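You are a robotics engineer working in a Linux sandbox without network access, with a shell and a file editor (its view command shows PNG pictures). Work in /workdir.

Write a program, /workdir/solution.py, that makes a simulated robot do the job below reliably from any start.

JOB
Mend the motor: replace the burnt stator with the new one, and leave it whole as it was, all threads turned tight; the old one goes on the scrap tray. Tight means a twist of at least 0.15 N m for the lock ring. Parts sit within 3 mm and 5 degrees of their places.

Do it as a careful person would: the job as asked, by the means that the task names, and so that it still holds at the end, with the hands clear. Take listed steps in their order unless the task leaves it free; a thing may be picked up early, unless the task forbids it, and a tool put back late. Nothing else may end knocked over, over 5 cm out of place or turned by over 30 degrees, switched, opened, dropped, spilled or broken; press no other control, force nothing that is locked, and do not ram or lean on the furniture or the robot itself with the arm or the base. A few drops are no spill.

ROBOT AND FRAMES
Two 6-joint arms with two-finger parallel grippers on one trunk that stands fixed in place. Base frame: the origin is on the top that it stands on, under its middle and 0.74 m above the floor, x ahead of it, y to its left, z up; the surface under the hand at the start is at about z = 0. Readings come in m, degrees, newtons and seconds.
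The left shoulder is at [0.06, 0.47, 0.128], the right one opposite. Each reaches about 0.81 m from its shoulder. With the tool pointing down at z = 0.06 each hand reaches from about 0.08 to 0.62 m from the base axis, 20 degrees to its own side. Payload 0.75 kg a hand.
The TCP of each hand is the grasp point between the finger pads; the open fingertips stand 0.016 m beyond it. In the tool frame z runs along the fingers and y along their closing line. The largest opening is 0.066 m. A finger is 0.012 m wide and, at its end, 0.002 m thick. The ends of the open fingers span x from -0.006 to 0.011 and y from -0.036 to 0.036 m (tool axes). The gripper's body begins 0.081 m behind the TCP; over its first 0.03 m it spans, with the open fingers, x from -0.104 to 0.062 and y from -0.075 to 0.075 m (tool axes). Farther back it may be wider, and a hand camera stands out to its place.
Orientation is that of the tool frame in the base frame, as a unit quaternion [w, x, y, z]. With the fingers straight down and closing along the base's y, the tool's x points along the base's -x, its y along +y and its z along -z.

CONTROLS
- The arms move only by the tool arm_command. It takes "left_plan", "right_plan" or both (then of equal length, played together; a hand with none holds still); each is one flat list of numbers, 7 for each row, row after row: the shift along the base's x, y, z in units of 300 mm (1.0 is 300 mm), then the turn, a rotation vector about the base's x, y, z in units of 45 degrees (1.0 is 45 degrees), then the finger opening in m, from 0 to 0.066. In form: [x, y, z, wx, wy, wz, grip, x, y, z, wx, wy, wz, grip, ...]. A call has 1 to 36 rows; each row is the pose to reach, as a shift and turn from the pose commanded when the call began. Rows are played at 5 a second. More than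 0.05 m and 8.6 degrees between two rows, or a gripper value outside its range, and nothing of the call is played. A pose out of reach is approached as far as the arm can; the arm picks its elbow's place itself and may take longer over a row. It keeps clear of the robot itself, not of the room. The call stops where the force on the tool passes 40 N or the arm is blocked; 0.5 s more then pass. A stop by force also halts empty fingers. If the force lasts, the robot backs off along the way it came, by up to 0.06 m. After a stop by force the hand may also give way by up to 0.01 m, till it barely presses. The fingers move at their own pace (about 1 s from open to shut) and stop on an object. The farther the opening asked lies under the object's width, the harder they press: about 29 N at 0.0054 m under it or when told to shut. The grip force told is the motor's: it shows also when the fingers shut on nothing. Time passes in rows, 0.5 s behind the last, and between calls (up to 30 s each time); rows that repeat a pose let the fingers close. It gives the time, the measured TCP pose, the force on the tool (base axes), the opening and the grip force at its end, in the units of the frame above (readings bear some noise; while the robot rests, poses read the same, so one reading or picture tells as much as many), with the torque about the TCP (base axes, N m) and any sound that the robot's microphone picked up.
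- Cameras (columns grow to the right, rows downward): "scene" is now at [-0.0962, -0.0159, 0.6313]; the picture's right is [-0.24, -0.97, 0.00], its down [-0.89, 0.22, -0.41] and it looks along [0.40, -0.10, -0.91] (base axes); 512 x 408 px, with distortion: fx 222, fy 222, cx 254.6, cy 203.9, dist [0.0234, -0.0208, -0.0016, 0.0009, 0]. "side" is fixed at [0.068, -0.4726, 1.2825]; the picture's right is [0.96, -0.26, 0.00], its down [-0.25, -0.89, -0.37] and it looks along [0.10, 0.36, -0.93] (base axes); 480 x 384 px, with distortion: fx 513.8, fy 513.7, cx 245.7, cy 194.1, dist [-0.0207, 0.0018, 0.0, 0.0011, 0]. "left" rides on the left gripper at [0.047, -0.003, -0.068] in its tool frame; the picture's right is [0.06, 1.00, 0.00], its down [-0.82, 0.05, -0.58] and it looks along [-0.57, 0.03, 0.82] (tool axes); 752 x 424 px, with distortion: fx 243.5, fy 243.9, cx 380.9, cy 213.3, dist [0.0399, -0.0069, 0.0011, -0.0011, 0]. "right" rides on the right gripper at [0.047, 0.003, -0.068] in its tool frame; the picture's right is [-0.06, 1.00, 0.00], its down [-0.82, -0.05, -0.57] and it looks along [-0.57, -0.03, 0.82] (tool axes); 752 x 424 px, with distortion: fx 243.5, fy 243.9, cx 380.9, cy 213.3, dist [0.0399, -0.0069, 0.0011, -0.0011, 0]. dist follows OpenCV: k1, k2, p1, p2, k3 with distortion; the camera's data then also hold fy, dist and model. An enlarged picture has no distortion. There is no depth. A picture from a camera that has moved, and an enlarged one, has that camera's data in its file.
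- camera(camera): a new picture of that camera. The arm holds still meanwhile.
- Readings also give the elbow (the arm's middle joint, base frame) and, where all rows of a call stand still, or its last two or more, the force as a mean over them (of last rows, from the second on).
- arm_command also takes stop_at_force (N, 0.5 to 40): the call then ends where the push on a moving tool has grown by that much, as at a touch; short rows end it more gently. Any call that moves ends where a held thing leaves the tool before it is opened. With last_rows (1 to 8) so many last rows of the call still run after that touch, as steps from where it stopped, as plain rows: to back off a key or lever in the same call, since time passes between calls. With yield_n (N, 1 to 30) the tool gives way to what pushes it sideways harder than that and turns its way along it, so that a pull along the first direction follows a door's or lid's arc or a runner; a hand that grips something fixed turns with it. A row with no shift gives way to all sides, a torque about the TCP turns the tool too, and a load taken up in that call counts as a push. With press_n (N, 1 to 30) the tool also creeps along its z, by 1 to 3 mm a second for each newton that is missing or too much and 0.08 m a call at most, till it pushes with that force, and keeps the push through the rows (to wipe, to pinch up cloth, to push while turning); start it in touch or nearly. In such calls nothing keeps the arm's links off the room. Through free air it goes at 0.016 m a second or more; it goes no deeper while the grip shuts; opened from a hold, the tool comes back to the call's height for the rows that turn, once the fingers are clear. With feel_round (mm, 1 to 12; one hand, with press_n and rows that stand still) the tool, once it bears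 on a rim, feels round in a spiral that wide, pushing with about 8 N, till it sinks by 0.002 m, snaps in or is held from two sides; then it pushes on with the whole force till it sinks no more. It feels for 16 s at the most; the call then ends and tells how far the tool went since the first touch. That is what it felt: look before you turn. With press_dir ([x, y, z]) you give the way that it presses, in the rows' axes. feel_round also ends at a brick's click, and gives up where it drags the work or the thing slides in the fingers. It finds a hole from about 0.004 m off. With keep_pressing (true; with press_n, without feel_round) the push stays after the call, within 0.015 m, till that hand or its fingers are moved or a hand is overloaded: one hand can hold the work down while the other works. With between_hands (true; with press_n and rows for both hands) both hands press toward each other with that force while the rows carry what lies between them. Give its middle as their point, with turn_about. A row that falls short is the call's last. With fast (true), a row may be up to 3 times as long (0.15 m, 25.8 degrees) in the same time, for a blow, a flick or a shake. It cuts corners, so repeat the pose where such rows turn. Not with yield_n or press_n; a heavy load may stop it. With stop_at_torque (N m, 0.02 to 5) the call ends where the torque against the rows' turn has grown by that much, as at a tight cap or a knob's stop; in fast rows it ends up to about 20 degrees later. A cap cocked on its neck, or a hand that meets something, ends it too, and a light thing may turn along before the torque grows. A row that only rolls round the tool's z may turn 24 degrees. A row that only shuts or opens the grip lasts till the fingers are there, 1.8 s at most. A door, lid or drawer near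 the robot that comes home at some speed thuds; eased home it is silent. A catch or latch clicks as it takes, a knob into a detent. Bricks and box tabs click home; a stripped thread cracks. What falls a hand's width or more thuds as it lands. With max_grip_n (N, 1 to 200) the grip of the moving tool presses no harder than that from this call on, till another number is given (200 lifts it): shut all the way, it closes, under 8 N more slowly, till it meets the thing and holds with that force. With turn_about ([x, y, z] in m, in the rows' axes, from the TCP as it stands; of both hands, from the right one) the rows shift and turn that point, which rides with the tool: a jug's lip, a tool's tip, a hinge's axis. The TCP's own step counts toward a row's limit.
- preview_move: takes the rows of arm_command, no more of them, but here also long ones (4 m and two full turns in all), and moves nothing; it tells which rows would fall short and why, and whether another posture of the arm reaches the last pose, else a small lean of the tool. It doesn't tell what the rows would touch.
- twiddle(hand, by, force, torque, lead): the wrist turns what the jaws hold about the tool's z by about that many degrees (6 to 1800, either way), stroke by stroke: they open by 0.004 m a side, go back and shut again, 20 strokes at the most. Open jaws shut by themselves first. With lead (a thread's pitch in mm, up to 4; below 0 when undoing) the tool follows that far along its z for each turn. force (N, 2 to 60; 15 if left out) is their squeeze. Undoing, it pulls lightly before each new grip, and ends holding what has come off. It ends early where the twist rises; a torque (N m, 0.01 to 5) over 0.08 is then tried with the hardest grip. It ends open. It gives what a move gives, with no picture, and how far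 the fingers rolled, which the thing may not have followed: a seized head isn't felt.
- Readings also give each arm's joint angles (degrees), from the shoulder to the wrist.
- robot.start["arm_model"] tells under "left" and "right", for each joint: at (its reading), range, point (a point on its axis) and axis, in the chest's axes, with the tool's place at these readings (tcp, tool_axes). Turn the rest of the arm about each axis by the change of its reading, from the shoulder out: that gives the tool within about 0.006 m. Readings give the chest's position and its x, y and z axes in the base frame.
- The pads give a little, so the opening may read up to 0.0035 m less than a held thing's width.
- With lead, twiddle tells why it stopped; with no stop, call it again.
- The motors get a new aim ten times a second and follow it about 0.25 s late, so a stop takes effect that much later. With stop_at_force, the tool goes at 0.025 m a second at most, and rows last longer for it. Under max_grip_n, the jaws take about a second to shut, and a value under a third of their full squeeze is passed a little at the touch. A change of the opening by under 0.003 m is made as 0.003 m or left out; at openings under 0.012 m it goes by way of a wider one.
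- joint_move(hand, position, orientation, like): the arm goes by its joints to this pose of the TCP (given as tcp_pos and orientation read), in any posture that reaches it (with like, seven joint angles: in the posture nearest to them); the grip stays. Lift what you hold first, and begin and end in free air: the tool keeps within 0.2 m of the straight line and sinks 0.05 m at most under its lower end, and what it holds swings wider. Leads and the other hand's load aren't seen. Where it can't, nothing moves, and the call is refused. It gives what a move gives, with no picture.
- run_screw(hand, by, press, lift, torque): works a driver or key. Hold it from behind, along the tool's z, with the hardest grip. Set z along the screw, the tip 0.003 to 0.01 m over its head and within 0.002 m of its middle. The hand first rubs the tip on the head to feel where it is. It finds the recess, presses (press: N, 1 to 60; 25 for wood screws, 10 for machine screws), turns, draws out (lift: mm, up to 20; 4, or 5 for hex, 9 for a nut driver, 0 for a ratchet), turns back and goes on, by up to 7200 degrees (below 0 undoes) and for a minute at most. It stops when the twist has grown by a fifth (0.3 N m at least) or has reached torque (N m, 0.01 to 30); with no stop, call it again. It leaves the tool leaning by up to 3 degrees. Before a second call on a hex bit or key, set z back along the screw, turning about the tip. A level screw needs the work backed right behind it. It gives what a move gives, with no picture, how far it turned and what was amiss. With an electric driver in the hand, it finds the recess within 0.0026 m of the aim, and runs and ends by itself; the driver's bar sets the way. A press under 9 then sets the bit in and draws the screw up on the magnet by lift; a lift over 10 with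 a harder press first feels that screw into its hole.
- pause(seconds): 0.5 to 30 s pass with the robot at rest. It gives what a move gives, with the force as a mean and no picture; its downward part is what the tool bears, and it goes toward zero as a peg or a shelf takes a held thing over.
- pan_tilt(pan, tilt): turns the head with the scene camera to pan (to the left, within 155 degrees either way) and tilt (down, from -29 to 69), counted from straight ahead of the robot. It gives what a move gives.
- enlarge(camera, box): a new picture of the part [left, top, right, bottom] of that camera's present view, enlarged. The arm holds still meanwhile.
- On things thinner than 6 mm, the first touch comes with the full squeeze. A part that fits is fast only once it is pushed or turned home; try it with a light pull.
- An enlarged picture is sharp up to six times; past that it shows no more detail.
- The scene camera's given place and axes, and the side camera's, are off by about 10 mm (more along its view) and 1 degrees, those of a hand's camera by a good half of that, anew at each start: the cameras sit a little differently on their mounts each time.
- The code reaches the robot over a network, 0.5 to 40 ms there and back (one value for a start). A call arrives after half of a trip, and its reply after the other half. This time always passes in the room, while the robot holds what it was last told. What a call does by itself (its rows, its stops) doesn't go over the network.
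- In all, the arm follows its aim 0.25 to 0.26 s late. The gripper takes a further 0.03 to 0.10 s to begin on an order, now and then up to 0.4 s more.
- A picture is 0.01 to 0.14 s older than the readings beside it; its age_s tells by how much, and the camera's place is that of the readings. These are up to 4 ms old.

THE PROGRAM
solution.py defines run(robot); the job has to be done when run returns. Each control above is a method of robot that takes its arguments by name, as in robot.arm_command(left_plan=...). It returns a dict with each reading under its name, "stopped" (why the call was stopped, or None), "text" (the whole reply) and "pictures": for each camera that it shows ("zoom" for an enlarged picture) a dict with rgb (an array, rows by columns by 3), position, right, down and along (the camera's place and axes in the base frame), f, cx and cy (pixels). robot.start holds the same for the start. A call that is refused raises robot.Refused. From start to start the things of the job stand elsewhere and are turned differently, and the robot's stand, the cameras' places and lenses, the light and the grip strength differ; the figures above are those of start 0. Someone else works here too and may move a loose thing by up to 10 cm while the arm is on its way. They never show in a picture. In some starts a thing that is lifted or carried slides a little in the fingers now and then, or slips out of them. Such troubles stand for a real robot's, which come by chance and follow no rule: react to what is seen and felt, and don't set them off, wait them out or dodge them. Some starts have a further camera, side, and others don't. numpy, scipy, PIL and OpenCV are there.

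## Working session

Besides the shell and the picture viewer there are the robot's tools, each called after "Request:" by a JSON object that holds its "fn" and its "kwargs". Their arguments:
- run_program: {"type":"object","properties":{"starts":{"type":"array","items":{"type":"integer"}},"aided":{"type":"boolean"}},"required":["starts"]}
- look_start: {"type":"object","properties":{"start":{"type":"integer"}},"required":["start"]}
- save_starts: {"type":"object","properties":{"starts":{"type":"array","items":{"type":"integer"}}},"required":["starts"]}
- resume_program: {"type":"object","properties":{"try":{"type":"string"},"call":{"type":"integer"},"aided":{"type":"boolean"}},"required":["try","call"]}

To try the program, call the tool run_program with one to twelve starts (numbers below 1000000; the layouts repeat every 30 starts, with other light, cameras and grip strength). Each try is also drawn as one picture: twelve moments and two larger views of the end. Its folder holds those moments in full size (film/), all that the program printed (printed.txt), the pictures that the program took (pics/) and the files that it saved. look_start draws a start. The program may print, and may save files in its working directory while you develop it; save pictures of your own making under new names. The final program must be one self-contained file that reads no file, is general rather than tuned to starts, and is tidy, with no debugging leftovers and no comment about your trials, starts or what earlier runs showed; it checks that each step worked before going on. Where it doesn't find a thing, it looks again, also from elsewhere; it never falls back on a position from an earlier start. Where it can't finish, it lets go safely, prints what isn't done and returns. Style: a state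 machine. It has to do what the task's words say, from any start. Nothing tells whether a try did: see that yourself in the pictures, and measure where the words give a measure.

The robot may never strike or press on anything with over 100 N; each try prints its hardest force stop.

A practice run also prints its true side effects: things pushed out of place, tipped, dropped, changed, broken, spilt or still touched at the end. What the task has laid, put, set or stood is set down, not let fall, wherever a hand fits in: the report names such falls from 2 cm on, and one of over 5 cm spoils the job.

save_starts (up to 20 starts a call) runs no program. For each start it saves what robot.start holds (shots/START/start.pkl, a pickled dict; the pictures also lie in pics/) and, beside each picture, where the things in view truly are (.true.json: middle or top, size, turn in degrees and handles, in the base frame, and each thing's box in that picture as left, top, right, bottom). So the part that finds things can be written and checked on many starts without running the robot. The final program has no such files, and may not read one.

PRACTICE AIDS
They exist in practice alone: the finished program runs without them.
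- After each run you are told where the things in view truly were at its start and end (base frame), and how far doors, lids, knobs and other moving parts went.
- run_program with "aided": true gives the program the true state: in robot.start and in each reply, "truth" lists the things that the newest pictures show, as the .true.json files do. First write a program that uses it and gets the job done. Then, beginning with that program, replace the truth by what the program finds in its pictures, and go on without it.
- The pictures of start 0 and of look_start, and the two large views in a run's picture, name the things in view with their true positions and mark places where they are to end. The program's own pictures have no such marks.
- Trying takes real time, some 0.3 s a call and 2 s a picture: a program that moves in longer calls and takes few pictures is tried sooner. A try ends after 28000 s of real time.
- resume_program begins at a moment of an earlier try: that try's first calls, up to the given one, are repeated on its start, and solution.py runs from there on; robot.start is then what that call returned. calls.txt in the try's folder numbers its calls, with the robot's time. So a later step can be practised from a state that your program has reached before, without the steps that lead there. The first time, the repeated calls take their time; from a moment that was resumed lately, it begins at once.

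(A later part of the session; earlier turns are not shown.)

```bash
cd /workdir; wc -l src/*.py; cat build.sh dev.sh; cat src/a_geom.py src/b_view.py src/c_fit.py
```

```text
   65 src/a_geom.py
   91 src/b_view.py
  234 src/c_fit.py
   44 src/d_fingers.py
   52 src/e_kin.py
  263 src/f_arm.py
  332 src/g_things.py
  219 src/h_room.py
  131 src/i_sight.py
  484 src/j_job.py
 1915 total
#!/bin/bash
cd /workdir; cat src/*.py "$@" > solution.py; python3 -m py_compile solution.py
#!/bin/bash
# usage: dev.sh STOP MAXTRY [RUN CALL] [extra files]
cd /workdir; R=None; [ -n "$3" ] && [ "$3" != "-" ] && R="('$3',$4)"
(cat src/*.py harness.py "${@:5}"; echo "STOP='$1'; MAXTRY=$2; RESUME=$R") > solution.py; python3 -m py_compile solution.py
import enum

import cv2
import numpy as np
from scipy import ndimage
from scipy.spatial.transform import Rotation

MM = 0.001
EX, EY, EZ = np.eye(3)


# ---------------------------------------------------------------- geometry

def rot(vector):
    return Rotation.from_rotvec(vector).as_matrix()


def rotvec(matrix):
    return Rotation.from_matrix(matrix[:3, :3]).as_rotvec()


def frame(rotation=None, origin=(0, 0, 0)):
    T = np.eye(4)
    if rotation is not None:
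        T[:3, :3] = rotation
    T[:3, 3] = origin
    return T


def shift(x, y, z):
    return frame(None, (x, y, z))


def turn(axis, degrees):
    return frame(rot(np.asarray(axis, float) * np.radians(degrees)))


def inv(T):
    return frame(T[:3, :3].T, -T[:3, :3].T @ T[:3, 3])


def apply(T, points):
    return np.asarray(points, float) @ T[:3, :3].T + T[:3, 3]


def unit(v):
    return v / (np.linalg.norm(v, axis=-1, keepdims=True) + 1e-12)


def heading(v):
    return np.degrees(np.arctan2(v[1], v[0]))


def toward(degrees):
    return np.array([np.cos(np.radians(degrees)), np.sin(np.radians(degrees)), 0.0])


def wrap(degrees, period=360.0):
    return (degrees + period / 2) % period - period / 2


def lean(T):
    """Angle between a frame's z axis and the vertical, in degrees."""
    return np.degrees(np.arccos(np.clip(T[2, 2], -1, 1)))


# ---------------------------------------------------------------- pictures

class View:
    """A picture with its lens, its camera's nominal place, and colour maps."""

    def __init__(self, picture):
        self.rgb = np.asarray(picture["rgb"], np.float32)[..., :3]
        self.height, self.width = self.rgb.shape[:2]
        self.focal = np.array([picture["f"], picture.get("fy", picture["f"])], float)
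        self.centre = np.array([picture["cx"], picture["cy"]], float)
        self.dist = np.array(picture.get("dist", np.zeros(5)), float)
        axes = np.array([picture["right"], picture["down"], picture["along"]], float).T
        u, _, vt = np.linalg.svd(axes)
        self.pose = frame(u @ vt, picture["position"])
        self.maps = {}

    def project(self, points):
        """Pixels of points given in the camera's frame."""
        points = np.asarray(points, float)
        depth = np.maximum(points[..., 2], 1e-3)
        x, y = np.clip(points[..., 0] / depth, -2.2, 2.2), np.clip(points[..., 1] / depth, -2.2, 2.2)
        k1, k2, p1, p2, k3 = self.dist
        r2 = x * x + y * y
        s2 = np.minimum(r2, 3.5)
        gain = 1 + s2 * (k1 + s2 * (k2 + s2 * k3))
        xd = x * gain + 2 * p1 * x * y + p2 * (r2 + 2 * x * x)
        yd = y * gain + p1 * (r2 + 2 * y * y) + 2 * p2 * x * y
        return np.stack([xd, yd], -1) * self.focal + self.centre

    def rays(self, pixels):
        """Directions, in the camera's frame and of depth 1, through pixels."""
        pixels = np.asarray(pixels, float)
        ray = np.concatenate([(pixels - self.centre) / self.focal, np.ones(pixels.shape[:-1] + (1,))], -1)
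        for _ in range(6):
            ray[..., :2] += (pixels - self.project(ray)) / self.focal
        return ray

    def inside(self, pixels, margin=2.0):
        return ((pixels[..., 0] > margin) & (pixels[..., 0] < self.width - 1 - margin)
                & (pixels[..., 1] > margin) & (pixels[..., 1] < self.height - 1 - margin))

    def map(self, name):
        """How strongly each pixel has a colour, roughly independent of brightness."""
        if name not in self.maps:
            r, g, b = np.moveaxis(cv2.GaussianBlur(self.rgb, (0, 0), 0.7), -1, 0)
            level = (r + g + b) / 3 + 25
            self.maps[name] = {
                "any": lambda: 2 * np.sqrt(np.stack([r, g, b], -1) / 255 + 0.02),
                "yellow": lambda: (np.minimum(r, 1.3 * g) - b) / level,
                "blue": lambda: (b - r) / level - 0.5 * np.sqrt(level / 255),
                "teal": lambda: (np.minimum(g, 1.25 * b) - r) / level,
                "green": lambda: (g - r) / level,
                "orange": lambda: np.minimum(r - g, 1.5 * (g - b)) / level,
                "coil": lambda: (np.minimum(np.maximum(r, g), 1.5 * g) - b) / level,
                "red": lambda: (r - 1.5 * g) / level,
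                "dark": lambda: -np.sqrt(np.maximum(np.maximum(r, g), b) / 255) * 1.5,
                "light": lambda: np.sqrt(np.minimum(np.minimum(r, g), b) / 255) * 1.5,
            }[name]().astype(np.float32)
        return self.maps[name]

    def sample(self, image, pixels):
        flat = np.asarray(pixels, np.float32).reshape(-1, 2)
        rows = np.resize(flat, (len(flat) // 1024 + 1, 1024, 2))
        out = cv2.remap(image, rows, None, cv2.INTER_LINEAR, borderMode=cv2.BORDER_REPLICATE)
        return out.reshape(-1, *image.shape[2:])[:len(flat)].reshape(pixels.shape[:-1] + image.shape[2:])


class Stencil:
    """Directions in which a camera's view is blocked. Called with points of its frame, it tells which lie there."""

    SCALE, SIZE = 400, 1600

    def __init__(self):
        self.canvas = np.zeros((self.SIZE, self.SIZE), np.uint8)

    def spots(self, points):
        return np.round(points[..., :2] / np.maximum(points[..., 2:], 1e-3) * self.SCALE + self.SIZE / 2).astype(np.int32)

    def fill(self, corners):
        cv2.fillPoly(self.canvas, [self.spots(corners)], 1)

    def stroke(self, points, radius):
            if min(a[2], b[2]) > 0.01:
                width = int(2 * self.SCALE * radius / min(a[2], b[2])) + 4
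                cv2.line(self.canvas, self.spots(a).tolist(), self.spots(b).tolist(), 1, width)

    def __call__(self, points):
        index = np.clip(self.spots(points), 0, self.SIZE - 1)
        return self.canvas[index[..., 1], index[..., 0]] > 0

# ---------------------------------------------------------------- fitting a model's edges to pictures

class Edges:
    """Points on a model's edges: place, direction, the way to the inside, and the inside's colour.

    The colour "any" takes an edge of any colours; "wire" is the middle line of a wire of some radius.
    """

    def __init__(self, points=(), along=(), inward=(), colour="", name=""):
        self.points = np.asarray(points, float).reshape(-1, 3)
        self.along = np.broadcast_to(np.asarray(along, float).reshape(-1, 3), self.points.shape)
        self.inward = np.broadcast_to(np.asarray(inward, float).reshape(-1, 3), self.points.shape)
        self.colour = np.full(len(self.points), colour, "U10")
        self.name = np.full(len(self.points), name, "U12")
        self.radius = np.zeros(len(self.points))

    def __len__(self):
        return len(self.points)

    def __add__(self, other):
        both = Edges()
        both.__dict__ = {k: np.concatenate([v, other.__dict__[k]]) for k, v in self.__dict__.items()}
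        return both

    def __getitem__(self, keep):
        part = Edges()
        part.__dict__ = {k: v[keep] for k, v in self.__dict__.items()}
        return part

    def moved(self, T):
        new = self[:]
        new.points, new.along, new.inward = apply(T, self.points), self.along @ T[:3, :3].T, self.inward @ T[:3, :3].T
        return new

    def seen(self, view, T):
        """Pixels of the points and the picture's normals there, which point to the inside."""
        at = view.project(apply(T, self.points))
        tangent = unit(view.project(apply(T, self.points + 1e-4 * self.along)) - at)
        normal = tangent[:, ::-1] * (1, -1)
        side = ((view.project(apply(T, self.points + 1e-4 * self.inward)) - at) * normal).sum(1)
        return at, normal * np.where(side < 0, -1, 1)[:, None]


def line(a, b, inward, colour, count=10, name=""):
    a, b = np.asarray(a, float), np.asarray(b, float)
    return Edges(a + (np.arange(count)[:, None] + 0.5) / count * (b - a), unit(b - a), inward, colour, name)


def circle(radius, z, colour, count=36, middle=(0, 0), name="", inward=None):
    angle = (np.arange(count) + 0.5) * 2 * np.pi / count
    out = np.stack([np.cos(angle), np.sin(angle), 0 * angle], 1)
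    return Edges(radius * out + (middle[0], middle[1], z), np.cross(EZ, out), -out if inward is None else inward,
                 colour, name)


def wire(edges, radius):
    edges.radius[:] = radius
    return edges


def outline(eye, radius, low, high, colour, count=36, middle=(0, 0), name="", bevel=0.0):
    """The silhouette of an upright cylinder as seen from the eye."""
    foot = np.array([middle[0], middle[1], 0.0])
    off = (eye - foot) * (1, 1, 0)
    edges = Edges()
    for z, sign in ((high, 1), (low, -1)):
        rim = circle(radius - bevel, z - sign * bevel, colour, count, middle, name)
        sight = unit(eye - rim.points)
        normal = unit(np.cross(rim.along, sight))
        normal *= np.sign((normal * (sign * EZ - rim.inward)).sum(1))[:, None]
        faces_eye = (-rim.inward * sight).sum(1) > 0
        rim.points = rim.points + bevel * normal
        edges += rim[faces_eye != ((eye[2] - z) * sign > 0)]
    if np.linalg.norm(off) > 1.05 * radius:
        half = np.degrees(np.arccos(radius / np.linalg.norm(off)))
        for sign in (1, -1):
            out = toward(heading(off) + sign * half)
            steps = max(2, int(count * (high - low) / (8 * radius)))
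            edges += line(foot + radius * out + (low + bevel) * EZ, foot + radius * out + (high - bevel) * EZ,
                          -out, colour, steps, name)
    return edges


def behind(eye, points, solids):
    """Which points are hidden from the eye. Solids: (x, y, radius, low, high) or (lowest corner, highest corner)."""
    hidden = np.zeros(len(points), bool)
    way = eye - points
    way[np.abs(way) < 1e-9] = 1e-9
    start = 0.0012 / np.linalg.norm(way, axis=1)
    for solid in solids:
        if len(solid) == 2:
            ends = (np.asarray(solid, float)[:, None] - points) / way
            enter, leave = ends.min(0).max(1), ends.max(0).min(1)
        else:
            x, y, radius, low, high = solid
            ends = (np.array([[low], [high]]) - points[:, 2]) / way[:, 2]
            off = points[:, :2] - (x, y)
            a, b = (way[:, :2] ** 2).sum(1), (off * way[:, :2]).sum(1)
            root = np.sqrt(np.maximum(b * b - a * ((off ** 2).sum(1) - radius ** 2), 0))
            enter, leave = np.maximum(ends.min(0), (-b - root) / a), np.minimum(ends.max(0), (root - b) / a)
        hidden |= np.minimum(leave, 1) > np.maximum(enter, start) + 1e-6
    return hidden


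def profile(view, image, at, normal, offsets):
    """The picture along each point's normal, smoothed a little along the edge."""
    spots, side = at[:, None] + offsets[..., None] * normal[:, None], normal[:, None, ::-1] * (1, -1)
    return sum(view.sample(image, spots + k * side) for k in (-1.5, 0, 1.5)) / 3


def edge_response(view, colour, at, normal, offsets):
    """How much the picture, at offsets along each point's normal, looks like an edge with that colour inside."""
    image = view.map(colour.lstrip("-"))
    change = profile(view, image, at, normal, offsets + 1) - profile(view, image, at, normal, offsets - 1)
    return np.linalg.norm(change, axis=2) if colour == "any" else -change if colour[0] == "-" else change


def find_edges(view, edges, T, reach):
    """For each point: the pixel where the nearest clear edge was found, the normal, and how clear it is."""
    at, normal = edges.seen(view, T)
    offsets = np.arange(-np.ceil(reach), np.ceil(reach) + 0.1, 0.5)
    response, wires = np.zeros((len(edges), len(offsets))), edges.colour == "wire"
    for colour in np.unique(edges.colour[~wires]):
        these = edges.colour == colour
        response[these] = edge_response(view, colour, at[these], normal[these], offsets)
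    if wires.any():
        half = np.maximum(edges.radius * view.focal[0] / apply(T, edges.points)[:, 2], 1.3)[wires, None]
        sides = [edge_response(view, "any", at[wires], normal[wires], offsets + k * half) for k in (-1, 1)]
        response[wires] = np.sqrt(sides[0] * sides[1])
    peak = (response[:, 1:-1] >= response[:, :-2]) & (response[:, 1:-1] > response[:, 2:])
    merit = np.sqrt(np.maximum(response[:, 1:-1], 0)) * peak * np.exp(-0.5 * (offsets[1:-1] / reach) ** 2)
    best = merit.argmax(1) + 1
    clear = np.clip((response[np.arange(len(edges)), best] - 0.03) / 0.07, 0, 1) * (merit.max(1) > 0)
    at = at + offsets[best, None] * normal
    return at + (edge_middle(view, at, normal) * ~wires)[:, None] * normal, normal, clear


def edge_middle(view, at, normal):
    """How far along the normal the raw colour is half way from one side's to the other's."""
    steps = np.arange(-3, 3.1, 0.5)
    colours = profile(view, view.rgb, at, normal, steps)
    change = colours[:, -3:].mean(1) - colours[:, :3].mean(1)
    slope = np.maximum(((colours[:, 2:] - colours[:, :-2]) * change[:, None]).sum(2), 0) ** 2 + 1e-6
    return (slope * steps[1:-1]).sum(1) / slope.sum(1)


def nudge(T, step):
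    return T @ frame(rot(step[3:]), step[:3])


def in_sight(view, edges, T, covered):
    points = apply(T, edges.points)
    pixels = view.project(points)
    keep = view.inside(pixels, 4) & (points[:, 2] > 0.02)
    return edges[keep & ~covered(points) if covered else keep]


class Fit:
    """A model's pose in the camera's frame, with its covariance and the share of its edges that agree."""

    def __init__(self, pose, covariance, names, agree):
        self.pose, self.covariance, self.names, self.agree = pose, covariance, names, agree

    def share(self, *names):
        these = np.isin(self.names, names) if names else np.ones(len(self.names), bool)
        return float(self.agree[these].mean()) if these.sum() >= 6 else 0.0

    def doubt(self, point=(0, 0, 0)):
        """Standard deviation, in the worst direction, of where a point of the model is."""
        J = np.hstack([np.eye(3), np.cross(point, np.eye(3))])
        return float(np.sqrt(np.linalg.eigvalsh(J @ self.covariance @ J.T)[-1]))


def refine(views, model, guess, slack, reaches, covered=None, prior=None):
    """Moves a model (a function of the eye's place) from a guess onto its edges in views from one camera place.

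    slack: how far the prior pose may be off along and about the model's axes (m, degrees).
    reaches: how far to search in each round, as an angle in thousandths of a radian.
    """
    prior, T = guess if prior is None else prior, guess
    stiffness = 1 / np.concatenate([slack[:3], np.radians(slack[3:])]) ** 2
    normal_matrix, names, agree = np.diag(stiffness), np.zeros(0, "U12"), np.zeros(0)
    for reach in reaches:
        edges, found = model(inv(T)[:3, 3]), []
        for view in views:
            part = in_sight(view, edges, T, covered)
            if len(part):
                pixels = float(np.clip(reach * 0.001 * view.focal[0], 2.5, 60))
                found.append((view, part, pixels) + find_edges(view, part, T, pixels))
        if not found:
            break

        def misses(pose):
            return np.concatenate([((view.project(apply(pose, part.points)) - at) * normal).sum(1)
                                   for view, part, _, at, normal, _ in found])

        clear = np.concatenate([item[5] for item in found])
        limit = np.concatenate([np.full(len(item[1]), item[2]) for item in found])
        trust = np.concatenate([np.where((item[1].colour == "any") & (reach > 7), 0.05, 1) for item in found])
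        for narrowing in (1.0, 0.7, 0.5, 0.35):
            miss = misses(T)
            J = np.stack([(misses(nudge(T, 1e-5 * e)) - miss) / 1e-5 for e in np.eye(6)], 1)
            weight = trust * clear / (1 + (miss / np.maximum(0.5 * limit * narrowing, 0.7)) ** 2) ** 2
            away = inv(prior) @ T
            normal_matrix = J.T @ (J * weight[:, None]) + np.diag(stiffness)
            pull = J.T @ (weight * miss) + stiffness * np.concatenate([away[:3, 3], rotvec(away)])
            T = nudge(T, -np.linalg.solve(normal_matrix, pull))
        names = np.concatenate([item[1].name for item in found])
        agree = (clear > 0.3) & (np.abs(misses(T)) < 1.5)
    return Fit(T, np.linalg.inv(normal_matrix), names, agree)


def best_shift(view, model, T, span, covered=None):
    """Slides a model across the picture by up to span (an angle in radians); gives the best pose and its score."""
    edges = in_sight(view, model(inv(T)[:3, 3]), T, covered)
    if len(edges) < 8:
        return T, 0.0
    at, normal = edges.seen(view, T)
    size = span * view.focal[0]
    shrink = max(1.0, size / 30)
    grid = np.stack(np.meshgrid(*[np.arange(-size, size + 1, shrink)] * 2), -1).reshape(-1, 2)
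    score = np.zeros(len(grid))
    for colour in np.unique(edges.colour):
        if colour in ("any", "wire"):
            continue
        these = edges.colour == colour
        image = cv2.GaussianBlur(view.map(colour.lstrip("-")), (0, 0), shrink) * (-1 if colour[0] == "-" else 1)
        spots, across = at[these] + grid[:, None], 2 * shrink * normal[these]
        score += np.clip(view.sample(image, spots + across) - view.sample(image, spots - across), -0.1, 0.3).sum(1)
    middle = apply(T, edges.points).mean(0)
    target = view.rays(view.project(middle) + grid[score.argmax()]) * middle[2]
    return shift(*(target - middle)) @ T, float(score.max() / len(edges))
```

```bash
cd /workdir; cat src/d_fingers.py src/e_kin.py src/f_arm.py
```

```text
# ---------------------------------------------------------------- the fingers (tool frame)

TIP = np.array([0.0025, 0.0, 0.016])
FINGER_BACK = np.array([0.171, 0.403, -0.899])
FINGER_FAR = np.array([-0.337, 0.093, -0.937])


def finger_corners(opening, side):
    flip = np.array([1, side, 1])
    inner = TIP + (0.005, side * opening / 2, 0)
    return inner + (0, side * 0.0016, 0), inner, inner - 0.01 * EX, FINGER_BACK * flip, FINGER_FAR * flip


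def finger_edges(opening):
    edges = Edges()
    for side in (-1, 1):
        outer, inner, far, back, down = finger_corners(opening, side)
        edges += line(outer + 0.001 * back, outer + 0.016 * back, -side * EY, "dark", 14, "finger")
        edges += line(inner, far, side * EY, "dark", 14, "finger")
        edges += line(far + 0.001 * down, far + 0.03 * down, side * EY, "dark", 14, "finger")
    return edges


def finger_cover(tool_in_camera, opening):
    stencil = Stencil()
    for side in (-1, 1):
        outer, inner, far, back, down = finger_corners(opening - 0.0008, side)
        outer, inner, bulge = outer + 0.0005 * EZ, inner + 0.0005 * EZ, outer + 0.036 * back + 0.002 * EX
        stencil.fill(apply(tool_in_camera, [inner, outer, bulge, bulge + side * 0.2 * EY,
                                            far + 0.08 * down + side * 0.3 * EY, far + 0.08 * down, far]))
    return stencil


def find_fingers(views, guess, opening):
    """The tool's frame in its camera's frame."""
    def model(eye):
        return finger_edges(opening)

    tries = [best_shift(views[0], model, shift(0, 0, depth * MM) @ guess, 0.2) for depth in range(-21, 22, 7)]
    fits = [refine(views, model, pose, [0.02] * 3 + [0.4] * 3, [25, 12, 6, 4], prior=guess)
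            for pose, _ in sorted(tries, key=lambda t: -t[1])[:3]]
    return max(fits, key=Fit.share)


# ---------------------------------------------------------------- an arm's kinematics

WRIST = np.array([0.0, 0.0, -0.2])


class Chain:
    """The six turning joints of an arm, in the base frame; angles in radians."""

    JOINTS = [0, 1, 3, 4, 5, 6]

    def __init__(self, model, chest):
        def rows(key):
            return np.array(model[key], float)[self.JOINTS]

        self.home, self.range = np.radians(rows("at")), np.radians(rows("range"))
        self.points, self.axes = apply(chest, rows("point")), unit(rows("axis")) @ chest[:3, :3].T
        u, _, vt = np.linalg.svd(np.array(model["tool_axes"], float).T)
        self.tool = chest @ frame(u @ vt, model["tcp"])
        self.shoulder = self.points[1]
        self.length = np.linalg.norm(np.diff(self.points[[1, 2, 4]], axis=0), axis=1).sum()

    def forward(self, joints):
        """The tool's pose, and its shift and turn for a unit turn of each joint."""
        T, points, axes = np.eye(4), np.zeros((6, 3)), np.zeros((6, 3))
        for i, R in enumerate(rot(self.axes * (joints - self.home)[:, None])):
            points[i], axes[i] = apply(T, self.points[i]), T[:3, :3] @ self.axes[i]
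            T = T @ frame(R, self.points[i] - R @ self.points[i])
        T = T @ self.tool
        return T, np.vstack([np.cross(axes, T[:3, 3] - points).T, axes.T])

    def pose(self, joints):
        return self.forward(joints)[0]

    def solve(self, target, joints):
        """Joint angles near the given ones for a pose, and by how far (m) they miss it."""
        joints, scale = np.array(joints, float), np.array([1, 1, 1, 0.2, 0.2, 0.2])
        for _ in range(60):
            T, J = self.forward(joints)
            miss = difference(target, T) * scale
            if np.linalg.norm(miss) < 1e-6:
                break
            J = J * scale[:, None]
            step = np.linalg.solve(J.T @ J + (1e-6 + 0.02 * miss @ miss) * np.eye(6), J.T @ miss)
            joints = np.clip(joints + step / max(1, np.abs(step).max() / 0.4), *self.range.T)
        return joints, float(np.linalg.norm(miss))


def difference(a, b):
    """Shift and turn, in the base frame's axes, that take pose b to pose a."""
    return np.concatenate([a[:3, 3] - b[:3, 3], rotvec(a[:3, :3] @ b[:3, :3].T)])



# ---------------------------------------------------------------- an arm with its hand and camera

OPEN = 0.066
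DOWN = frame(np.diag([-1.0, 1.0, -1.0]))
SLACK = np.radians([0.27, 0.47, 0.37, 0.13, 0.09, 0.16])    # how far a joint's aim leads before it moves


class Trouble(Exception):
    """A step didn't work; the message tells what was seen or felt."""


class Eye:
    """A camera of the robot."""

    def __init__(self, robot, name):
        self.robot, self.name = robot, name

    def look(self):
        return View(self.robot.camera(camera=self.name)["pictures"][self.name])

    def closer(self, view, points):
        """The picture and, if it shows more, an enlargement round some points of the camera's frame."""
        pixels, size = view.project(points), np.array([view.width, view.height], float)
        low, high = np.clip([pixels.min(0), pixels.max(0)], 0, size)
        share = max((1.1 * (high - low) / size).max(), 1 / 6)
        if share > 0.7:
            return [view]
        corner = np.clip((low + high - share * size) / 2, 0, (1 - share) * size)
        box = [int(round(pixel)) for pixel in (*corner, *(corner + share * size))]
        return [view, View(self.robot.enlarge(camera=self.name, box=box)["pictures"]["zoom"])]

    def cover(self):
        return Stencil()


class Head(Eye):
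    def __init__(self, robot):
        super().__init__(robot, "scene")
        self.told, self.error = np.eye(4), np.eye(4)

    def look(self):
        view = super().look()
        self.told = view.pose
        return view

    def camera(self):
        return self.told @ self.error


def hand_pose(place, yaw, tilt=0.0):
    """Fingertips' middle at a place, the camera looking toward yaw, the fingers leaning that way by tilt."""
    return shift(*place) @ turn(EZ, yaw) @ turn(EY, -tilt) @ DOWN @ shift(*-TIP)


def yaw_of(tool):
    return heading(tool[:3, 1]) - 90


def raised(T, height):
    return shift(0, 0, height) @ T


class Arm(Eye):
    """Keeps an estimate of where the hand truly is, and moves it through the joints' friction."""

    def __init__(self, robot, name):
        super().__init__(robot, name)
        start = robot.start
        self.chain = Chain(start["arm_model"][name], frame(np.array(start["chest axes"]).T, start["chest position"]))
        self.offsets, self.bias, self.anchored = np.zeros(6), np.eye(4), False
        self.held, self.hold, self.snapped = None, np.eye(4), False
        self.read(start)
        self.aim, self.before, self.slack, self.grip = self.joints, self.joints, np.zeros(6), OPEN
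        self.tool_in_camera = inv(View(start["pictures"][name]).pose) @ self.chain.pose(self.joints)

    def call(self, control, **arguments):
        try:
            return self.read(getattr(self.robot, control)(**arguments))
        except self.robot.Refused as refusal:
            raise Trouble(f"{control} was refused: {refusal}") from refusal

    def read(self, reply):
        w, x, y, z = reply[self.name + "_orientation"]
        told = frame(Rotation.from_quat([x, y, z, w]).as_matrix(), reply[self.name + "_tcp_pos"])
        joints = np.radians(reply[self.name + "_joint angles"])[Chain.JOINTS]
        T, J = self.chain.forward(joints)
        weight = np.array([5, 5, 5, 0.5, 0.5, 0.5])
        self.joints = joints + np.linalg.lstsq(np.vstack([J * weight[:, None], np.eye(6)]),
                                               np.r_[difference(told, T) * weight, np.zeros(6)], rcond=None)[0]
        self.opening = reply[self.name + "_grip_width"]
        self.force = np.array(reply[self.name + "_ft_force"])
        self.torque = np.array(reply[self.name + "_torque"])
        self.snapped |= any(sound in str(reply.get("heard")) for sound in ("snap", "click"))
        self.carry()
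        return reply

    def carry(self):
        if self.held:
            self.held.pose = self.pose() @ self.hold

    def pose(self, joints=None):
        return self.bias @ self.chain.pose((self.joints if joints is None else joints) + self.offsets)

    def tip(self):
        return apply(self.pose(), TIP)

    def camera(self):
        return self.pose() @ inv(self.tool_in_camera)

    def bearing(self, tool):
        return heading(apply(tool, WRIST) - self.chain.shoulder)

    def roll(self, tool):
        """The hand's yaw, counted from the way that the arm points."""
        return wrap(yaw_of(tool) - self.bearing(tool))

    def reach(self, tool):
        """How far (m) a pose is within the arm's reach; below zero if it is beyond."""
        wrist = apply(inv(self.bias) @ tool, WRIST) - self.chain.shoulder
        flat, swing = np.hypot(*wrist[:2]), heading(wrist) - np.degrees(self.offsets[0]) * self.chain.axes[0, 2]
        span = np.linalg.norm(wrist)
        pitch = np.arctan2(wrist[2], flat) - np.arccos(min(span / self.chain.length, 1))
        bend = np.degrees(np.arccos(tool[:3, 2] @ (np.cos(pitch) * toward(heading(wrist)) + np.sin(pitch) * EZ)))
        return min(self.chain.length - 0.021 - span, flat - 0.22, flat * np.radians(77 - abs(swing)),
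                   0.004 * (122 - bend), 0.002 * (168 - abs(self.roll(tool)) - lean(tool @ DOWN)))

    def anchor(self, true_pose):
        """Takes a measured pose of the tool as the truth, and explains what it can by offsets of the joints."""
        spread = np.radians([1.0, 1.0, 1.0, 2.0, 2.0, 4.0])
        noise = np.r_[0.008, 0.008, 0.003, np.radians([0.2, 0.2, 1.0])]
        for _ in range(3):
            T, J = self.chain.forward(self.joints + self.offsets)
            A = np.vstack([J / noise[:, None], np.diag(1 / spread)])
            self.offsets = self.offsets + np.linalg.lstsq(
                A, np.r_[difference(true_pose, T) / noise, -self.offsets / spread], rcond=None)[0]
        self.bias, self.anchored = true_pose @ inv(self.chain.pose(self.joints + self.offsets)), True
        self.carry()

    def solve(self, poses):
        """Joint angles for poses that follow one another."""
        way = [self.joints + self.offsets]
        for pose in poses:
            way.append(self.chain.solve(inv(self.bias) @ pose, way[-1])[0])
        return [joints - self.offsets for joints in way[1:]]

    def between(self, start, end, shares):
        """Poses on the way from one to another, with the wrist rolling the way round that its range allows."""
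        yaws = [self.bearing(T) + self.roll(T) for T in (start, end)]
        leans = [rotvec(turn(EZ, -yaw) @ T @ inv(DOWN)) for yaw, T in zip(yaws, (start, end))]
        return [shift(*((1 - s) * start[:3, 3] + s * end[:3, 3])) @ turn(EZ, (1 - s) * yaws[0] + s * yaws[1])
                @ frame(rot((1 - s) * leans[0] + s * leans[1])) @ DOWN for s in shares]

    def line(self, start, end, step=0.03):
        angle = abs(self.roll(end) - self.roll(start)) + abs(self.bearing(end) - self.bearing(start))
        angle = max(angle, np.degrees(np.linalg.norm(difference(end, start)[3:])))
        count = int(np.ceil(max(np.linalg.norm(end[:3, 3] - start[:3, 3]) / step, angle / 7, 1e-3)))
        return self.between(start, end, np.arange(1, count + 1) / count)

    def play(self, way, onward=False, expect=None, **options):
        """Sends joint angles as rows, each led by what is left of the joint's dead band. Returns why it stopped.

        The rows start from where the joints are, or onward from where they were last sent, as in contact.
        """
        if not onward:
            stuck = np.clip(1 - np.sign(self.slack) * (self.joints - self.before) / np.radians(0.15), 0, 1)
            self.slack = np.clip(self.slack + stuck * (self.aim - self.joints), -SLACK, SLACK)
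            self.aim = self.before = self.joints
        origin, lead, rows = self.chain.pose(self.aim), np.zeros(6), []
        for joints in way:
            step = joints - self.aim
            wanted = np.clip(step / np.radians(0.06), -1, 1) * SLACK
            taken = np.where((wanted - self.slack) * step > 0, wanted - self.slack, 0) * (abs(step) > np.radians(0.02))
            self.aim, self.slack, lead = joints, self.slack + taken, lead + taken
            move = difference(self.chain.pose(joints + lead), origin)
            rows += [*(move[:3] / 0.3), *(np.degrees(move[3:]) / 45), self.grip]
        reply = self.call("arm_command", **{self.name + "_plan": [float(x) for x in rows]}, **options)
        stop = reply["stopped"] or next((key for key in reply if "out of reach" in key), None)
        if stop:
            self.aim, self.slack = self.joints, np.zeros(6)
            if not (expect and expect in stop):
                raise Trouble(f"the {self.name} arm was stopped: {stop}")
        return stop

    def follow(self, poses, onward=False, **options):
        """Goes through poses and comes to rest; any stop is trouble."""
        way = self.solve(poses)
        way += way[-1:]
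        for rows in np.array_split(way, int(np.ceil(len(way) / 30))):
            if self.play(rows, onward, **options):
                return True
            onward = True
        return False

    def move(self, target, step=0.03, **options):
        self.follow(self.line(self.pose(), target, step), **options)

    def miss(self, target, point=TIP):
        now = self.pose()
        return np.r_[apply(target, point) - apply(now, point), difference(target, now)[3:]]

    def jacobian(self, point):
        T, J = self.chain.forward(self.joints + self.offsets)
        J[:3] += np.cross(J[3:].T, T[:3, :3] @ point).T
        return J

    def settle(self, target, point=TIP, within=0.0007, degrees=0.8, height=0.0012, tries=6):
        """Brings a point that rides with the tool to its target; the wrist trims what the big joints can't."""
        weight = 1 / np.r_[within, within, height, [np.radians(degrees)] * 3]
        for _ in range(tries):
            miss = self.miss(target, point) * weight
            if max(np.linalg.norm(part) for part in np.split(miss, [2, 3])) < 1:
                return True
            J = self.jacobian(point)
            A, choices = J * weight[:, None], []
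            for still in range(8):
                free = np.array([not still & 1, not still & 2, not still & 4, True, True, True])
                step = np.zeros(6)
                step[free] = np.linalg.solve(A[:, free].T @ A[:, free] + 2e3 * np.eye(free.sum()), A[:, free].T @ miss)
                choices.append((np.sum((A @ step - miss) ** 2) + 0.25 * free.sum(), step))
            step = min(choices, key=lambda choice: choice[0])[1]
            size = max(np.linalg.norm(J[:3] @ step) / 0.025, np.linalg.norm(J[3:] @ step) / np.radians(5), 1)
            self.play([self.joints + step / size] * 3)
        return False

    def steer(self, target, point, drop):
        """One short step: the arm sinks by drop while the wrist brings a point over its target."""
        step = self.solve([raised(self.pose(), -drop)])[0] - self.joints
        weight = 1 / np.r_[0.0003, 0.0003, np.radians(1)]
        A = self.jacobian(point)[[0, 1, 5], 3:] * weight[:, None]
        step[3:] += 0.7 * np.linalg.solve(A.T @ A + 2e3 * np.eye(3), A.T @ (self.miss(target, point)[[0, 1, 5]] * weight))
        self.play([self.joints + step] * 2)

    def relax(self):
        """Takes back what the arm was sent beyond where it has got to, so that it stops pushing."""
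        self.play([(self.aim + self.joints) / 2] + [self.joints] * 2, onward=True)

    def set_grip(self, opening, **options):
        self.grip = opening
        self.play([self.aim] * 2, onward=True, **options)

    def feel(self, way, force, distance):
        """Goes up (way 1) or down (-1) in short steps till it is held back by a force or hears a snap. Tells if so."""
        start, free, was, self.snapped = self.pose(), None, self.tip()[2], False
        for step in range(1, int(distance / 0.002) + 1):
            self.play(self.solve([raised(start, 0.002 * way * step)]), onward=step > 1)
            against, height = -way * self.force[2], self.tip()[2]
            behind_aim = way * (self.pose(self.aim) - self.pose())[2, 3]
            if self.snapped or against > 35:
                return True
            if free is None or way * (height - was) > 0.0012:
                free = against if free is None else min(against, free + 1.0)
            elif against - free > force or behind_aim > 0.003 + force / 700:
                return True
            was = height
        return False

    def holds(self, part):
        return part.width - 0.004 < self.opening < part.width + 0.002

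    def cover(self):
        return finger_cover(self.tool_in_camera, self.opening)
```

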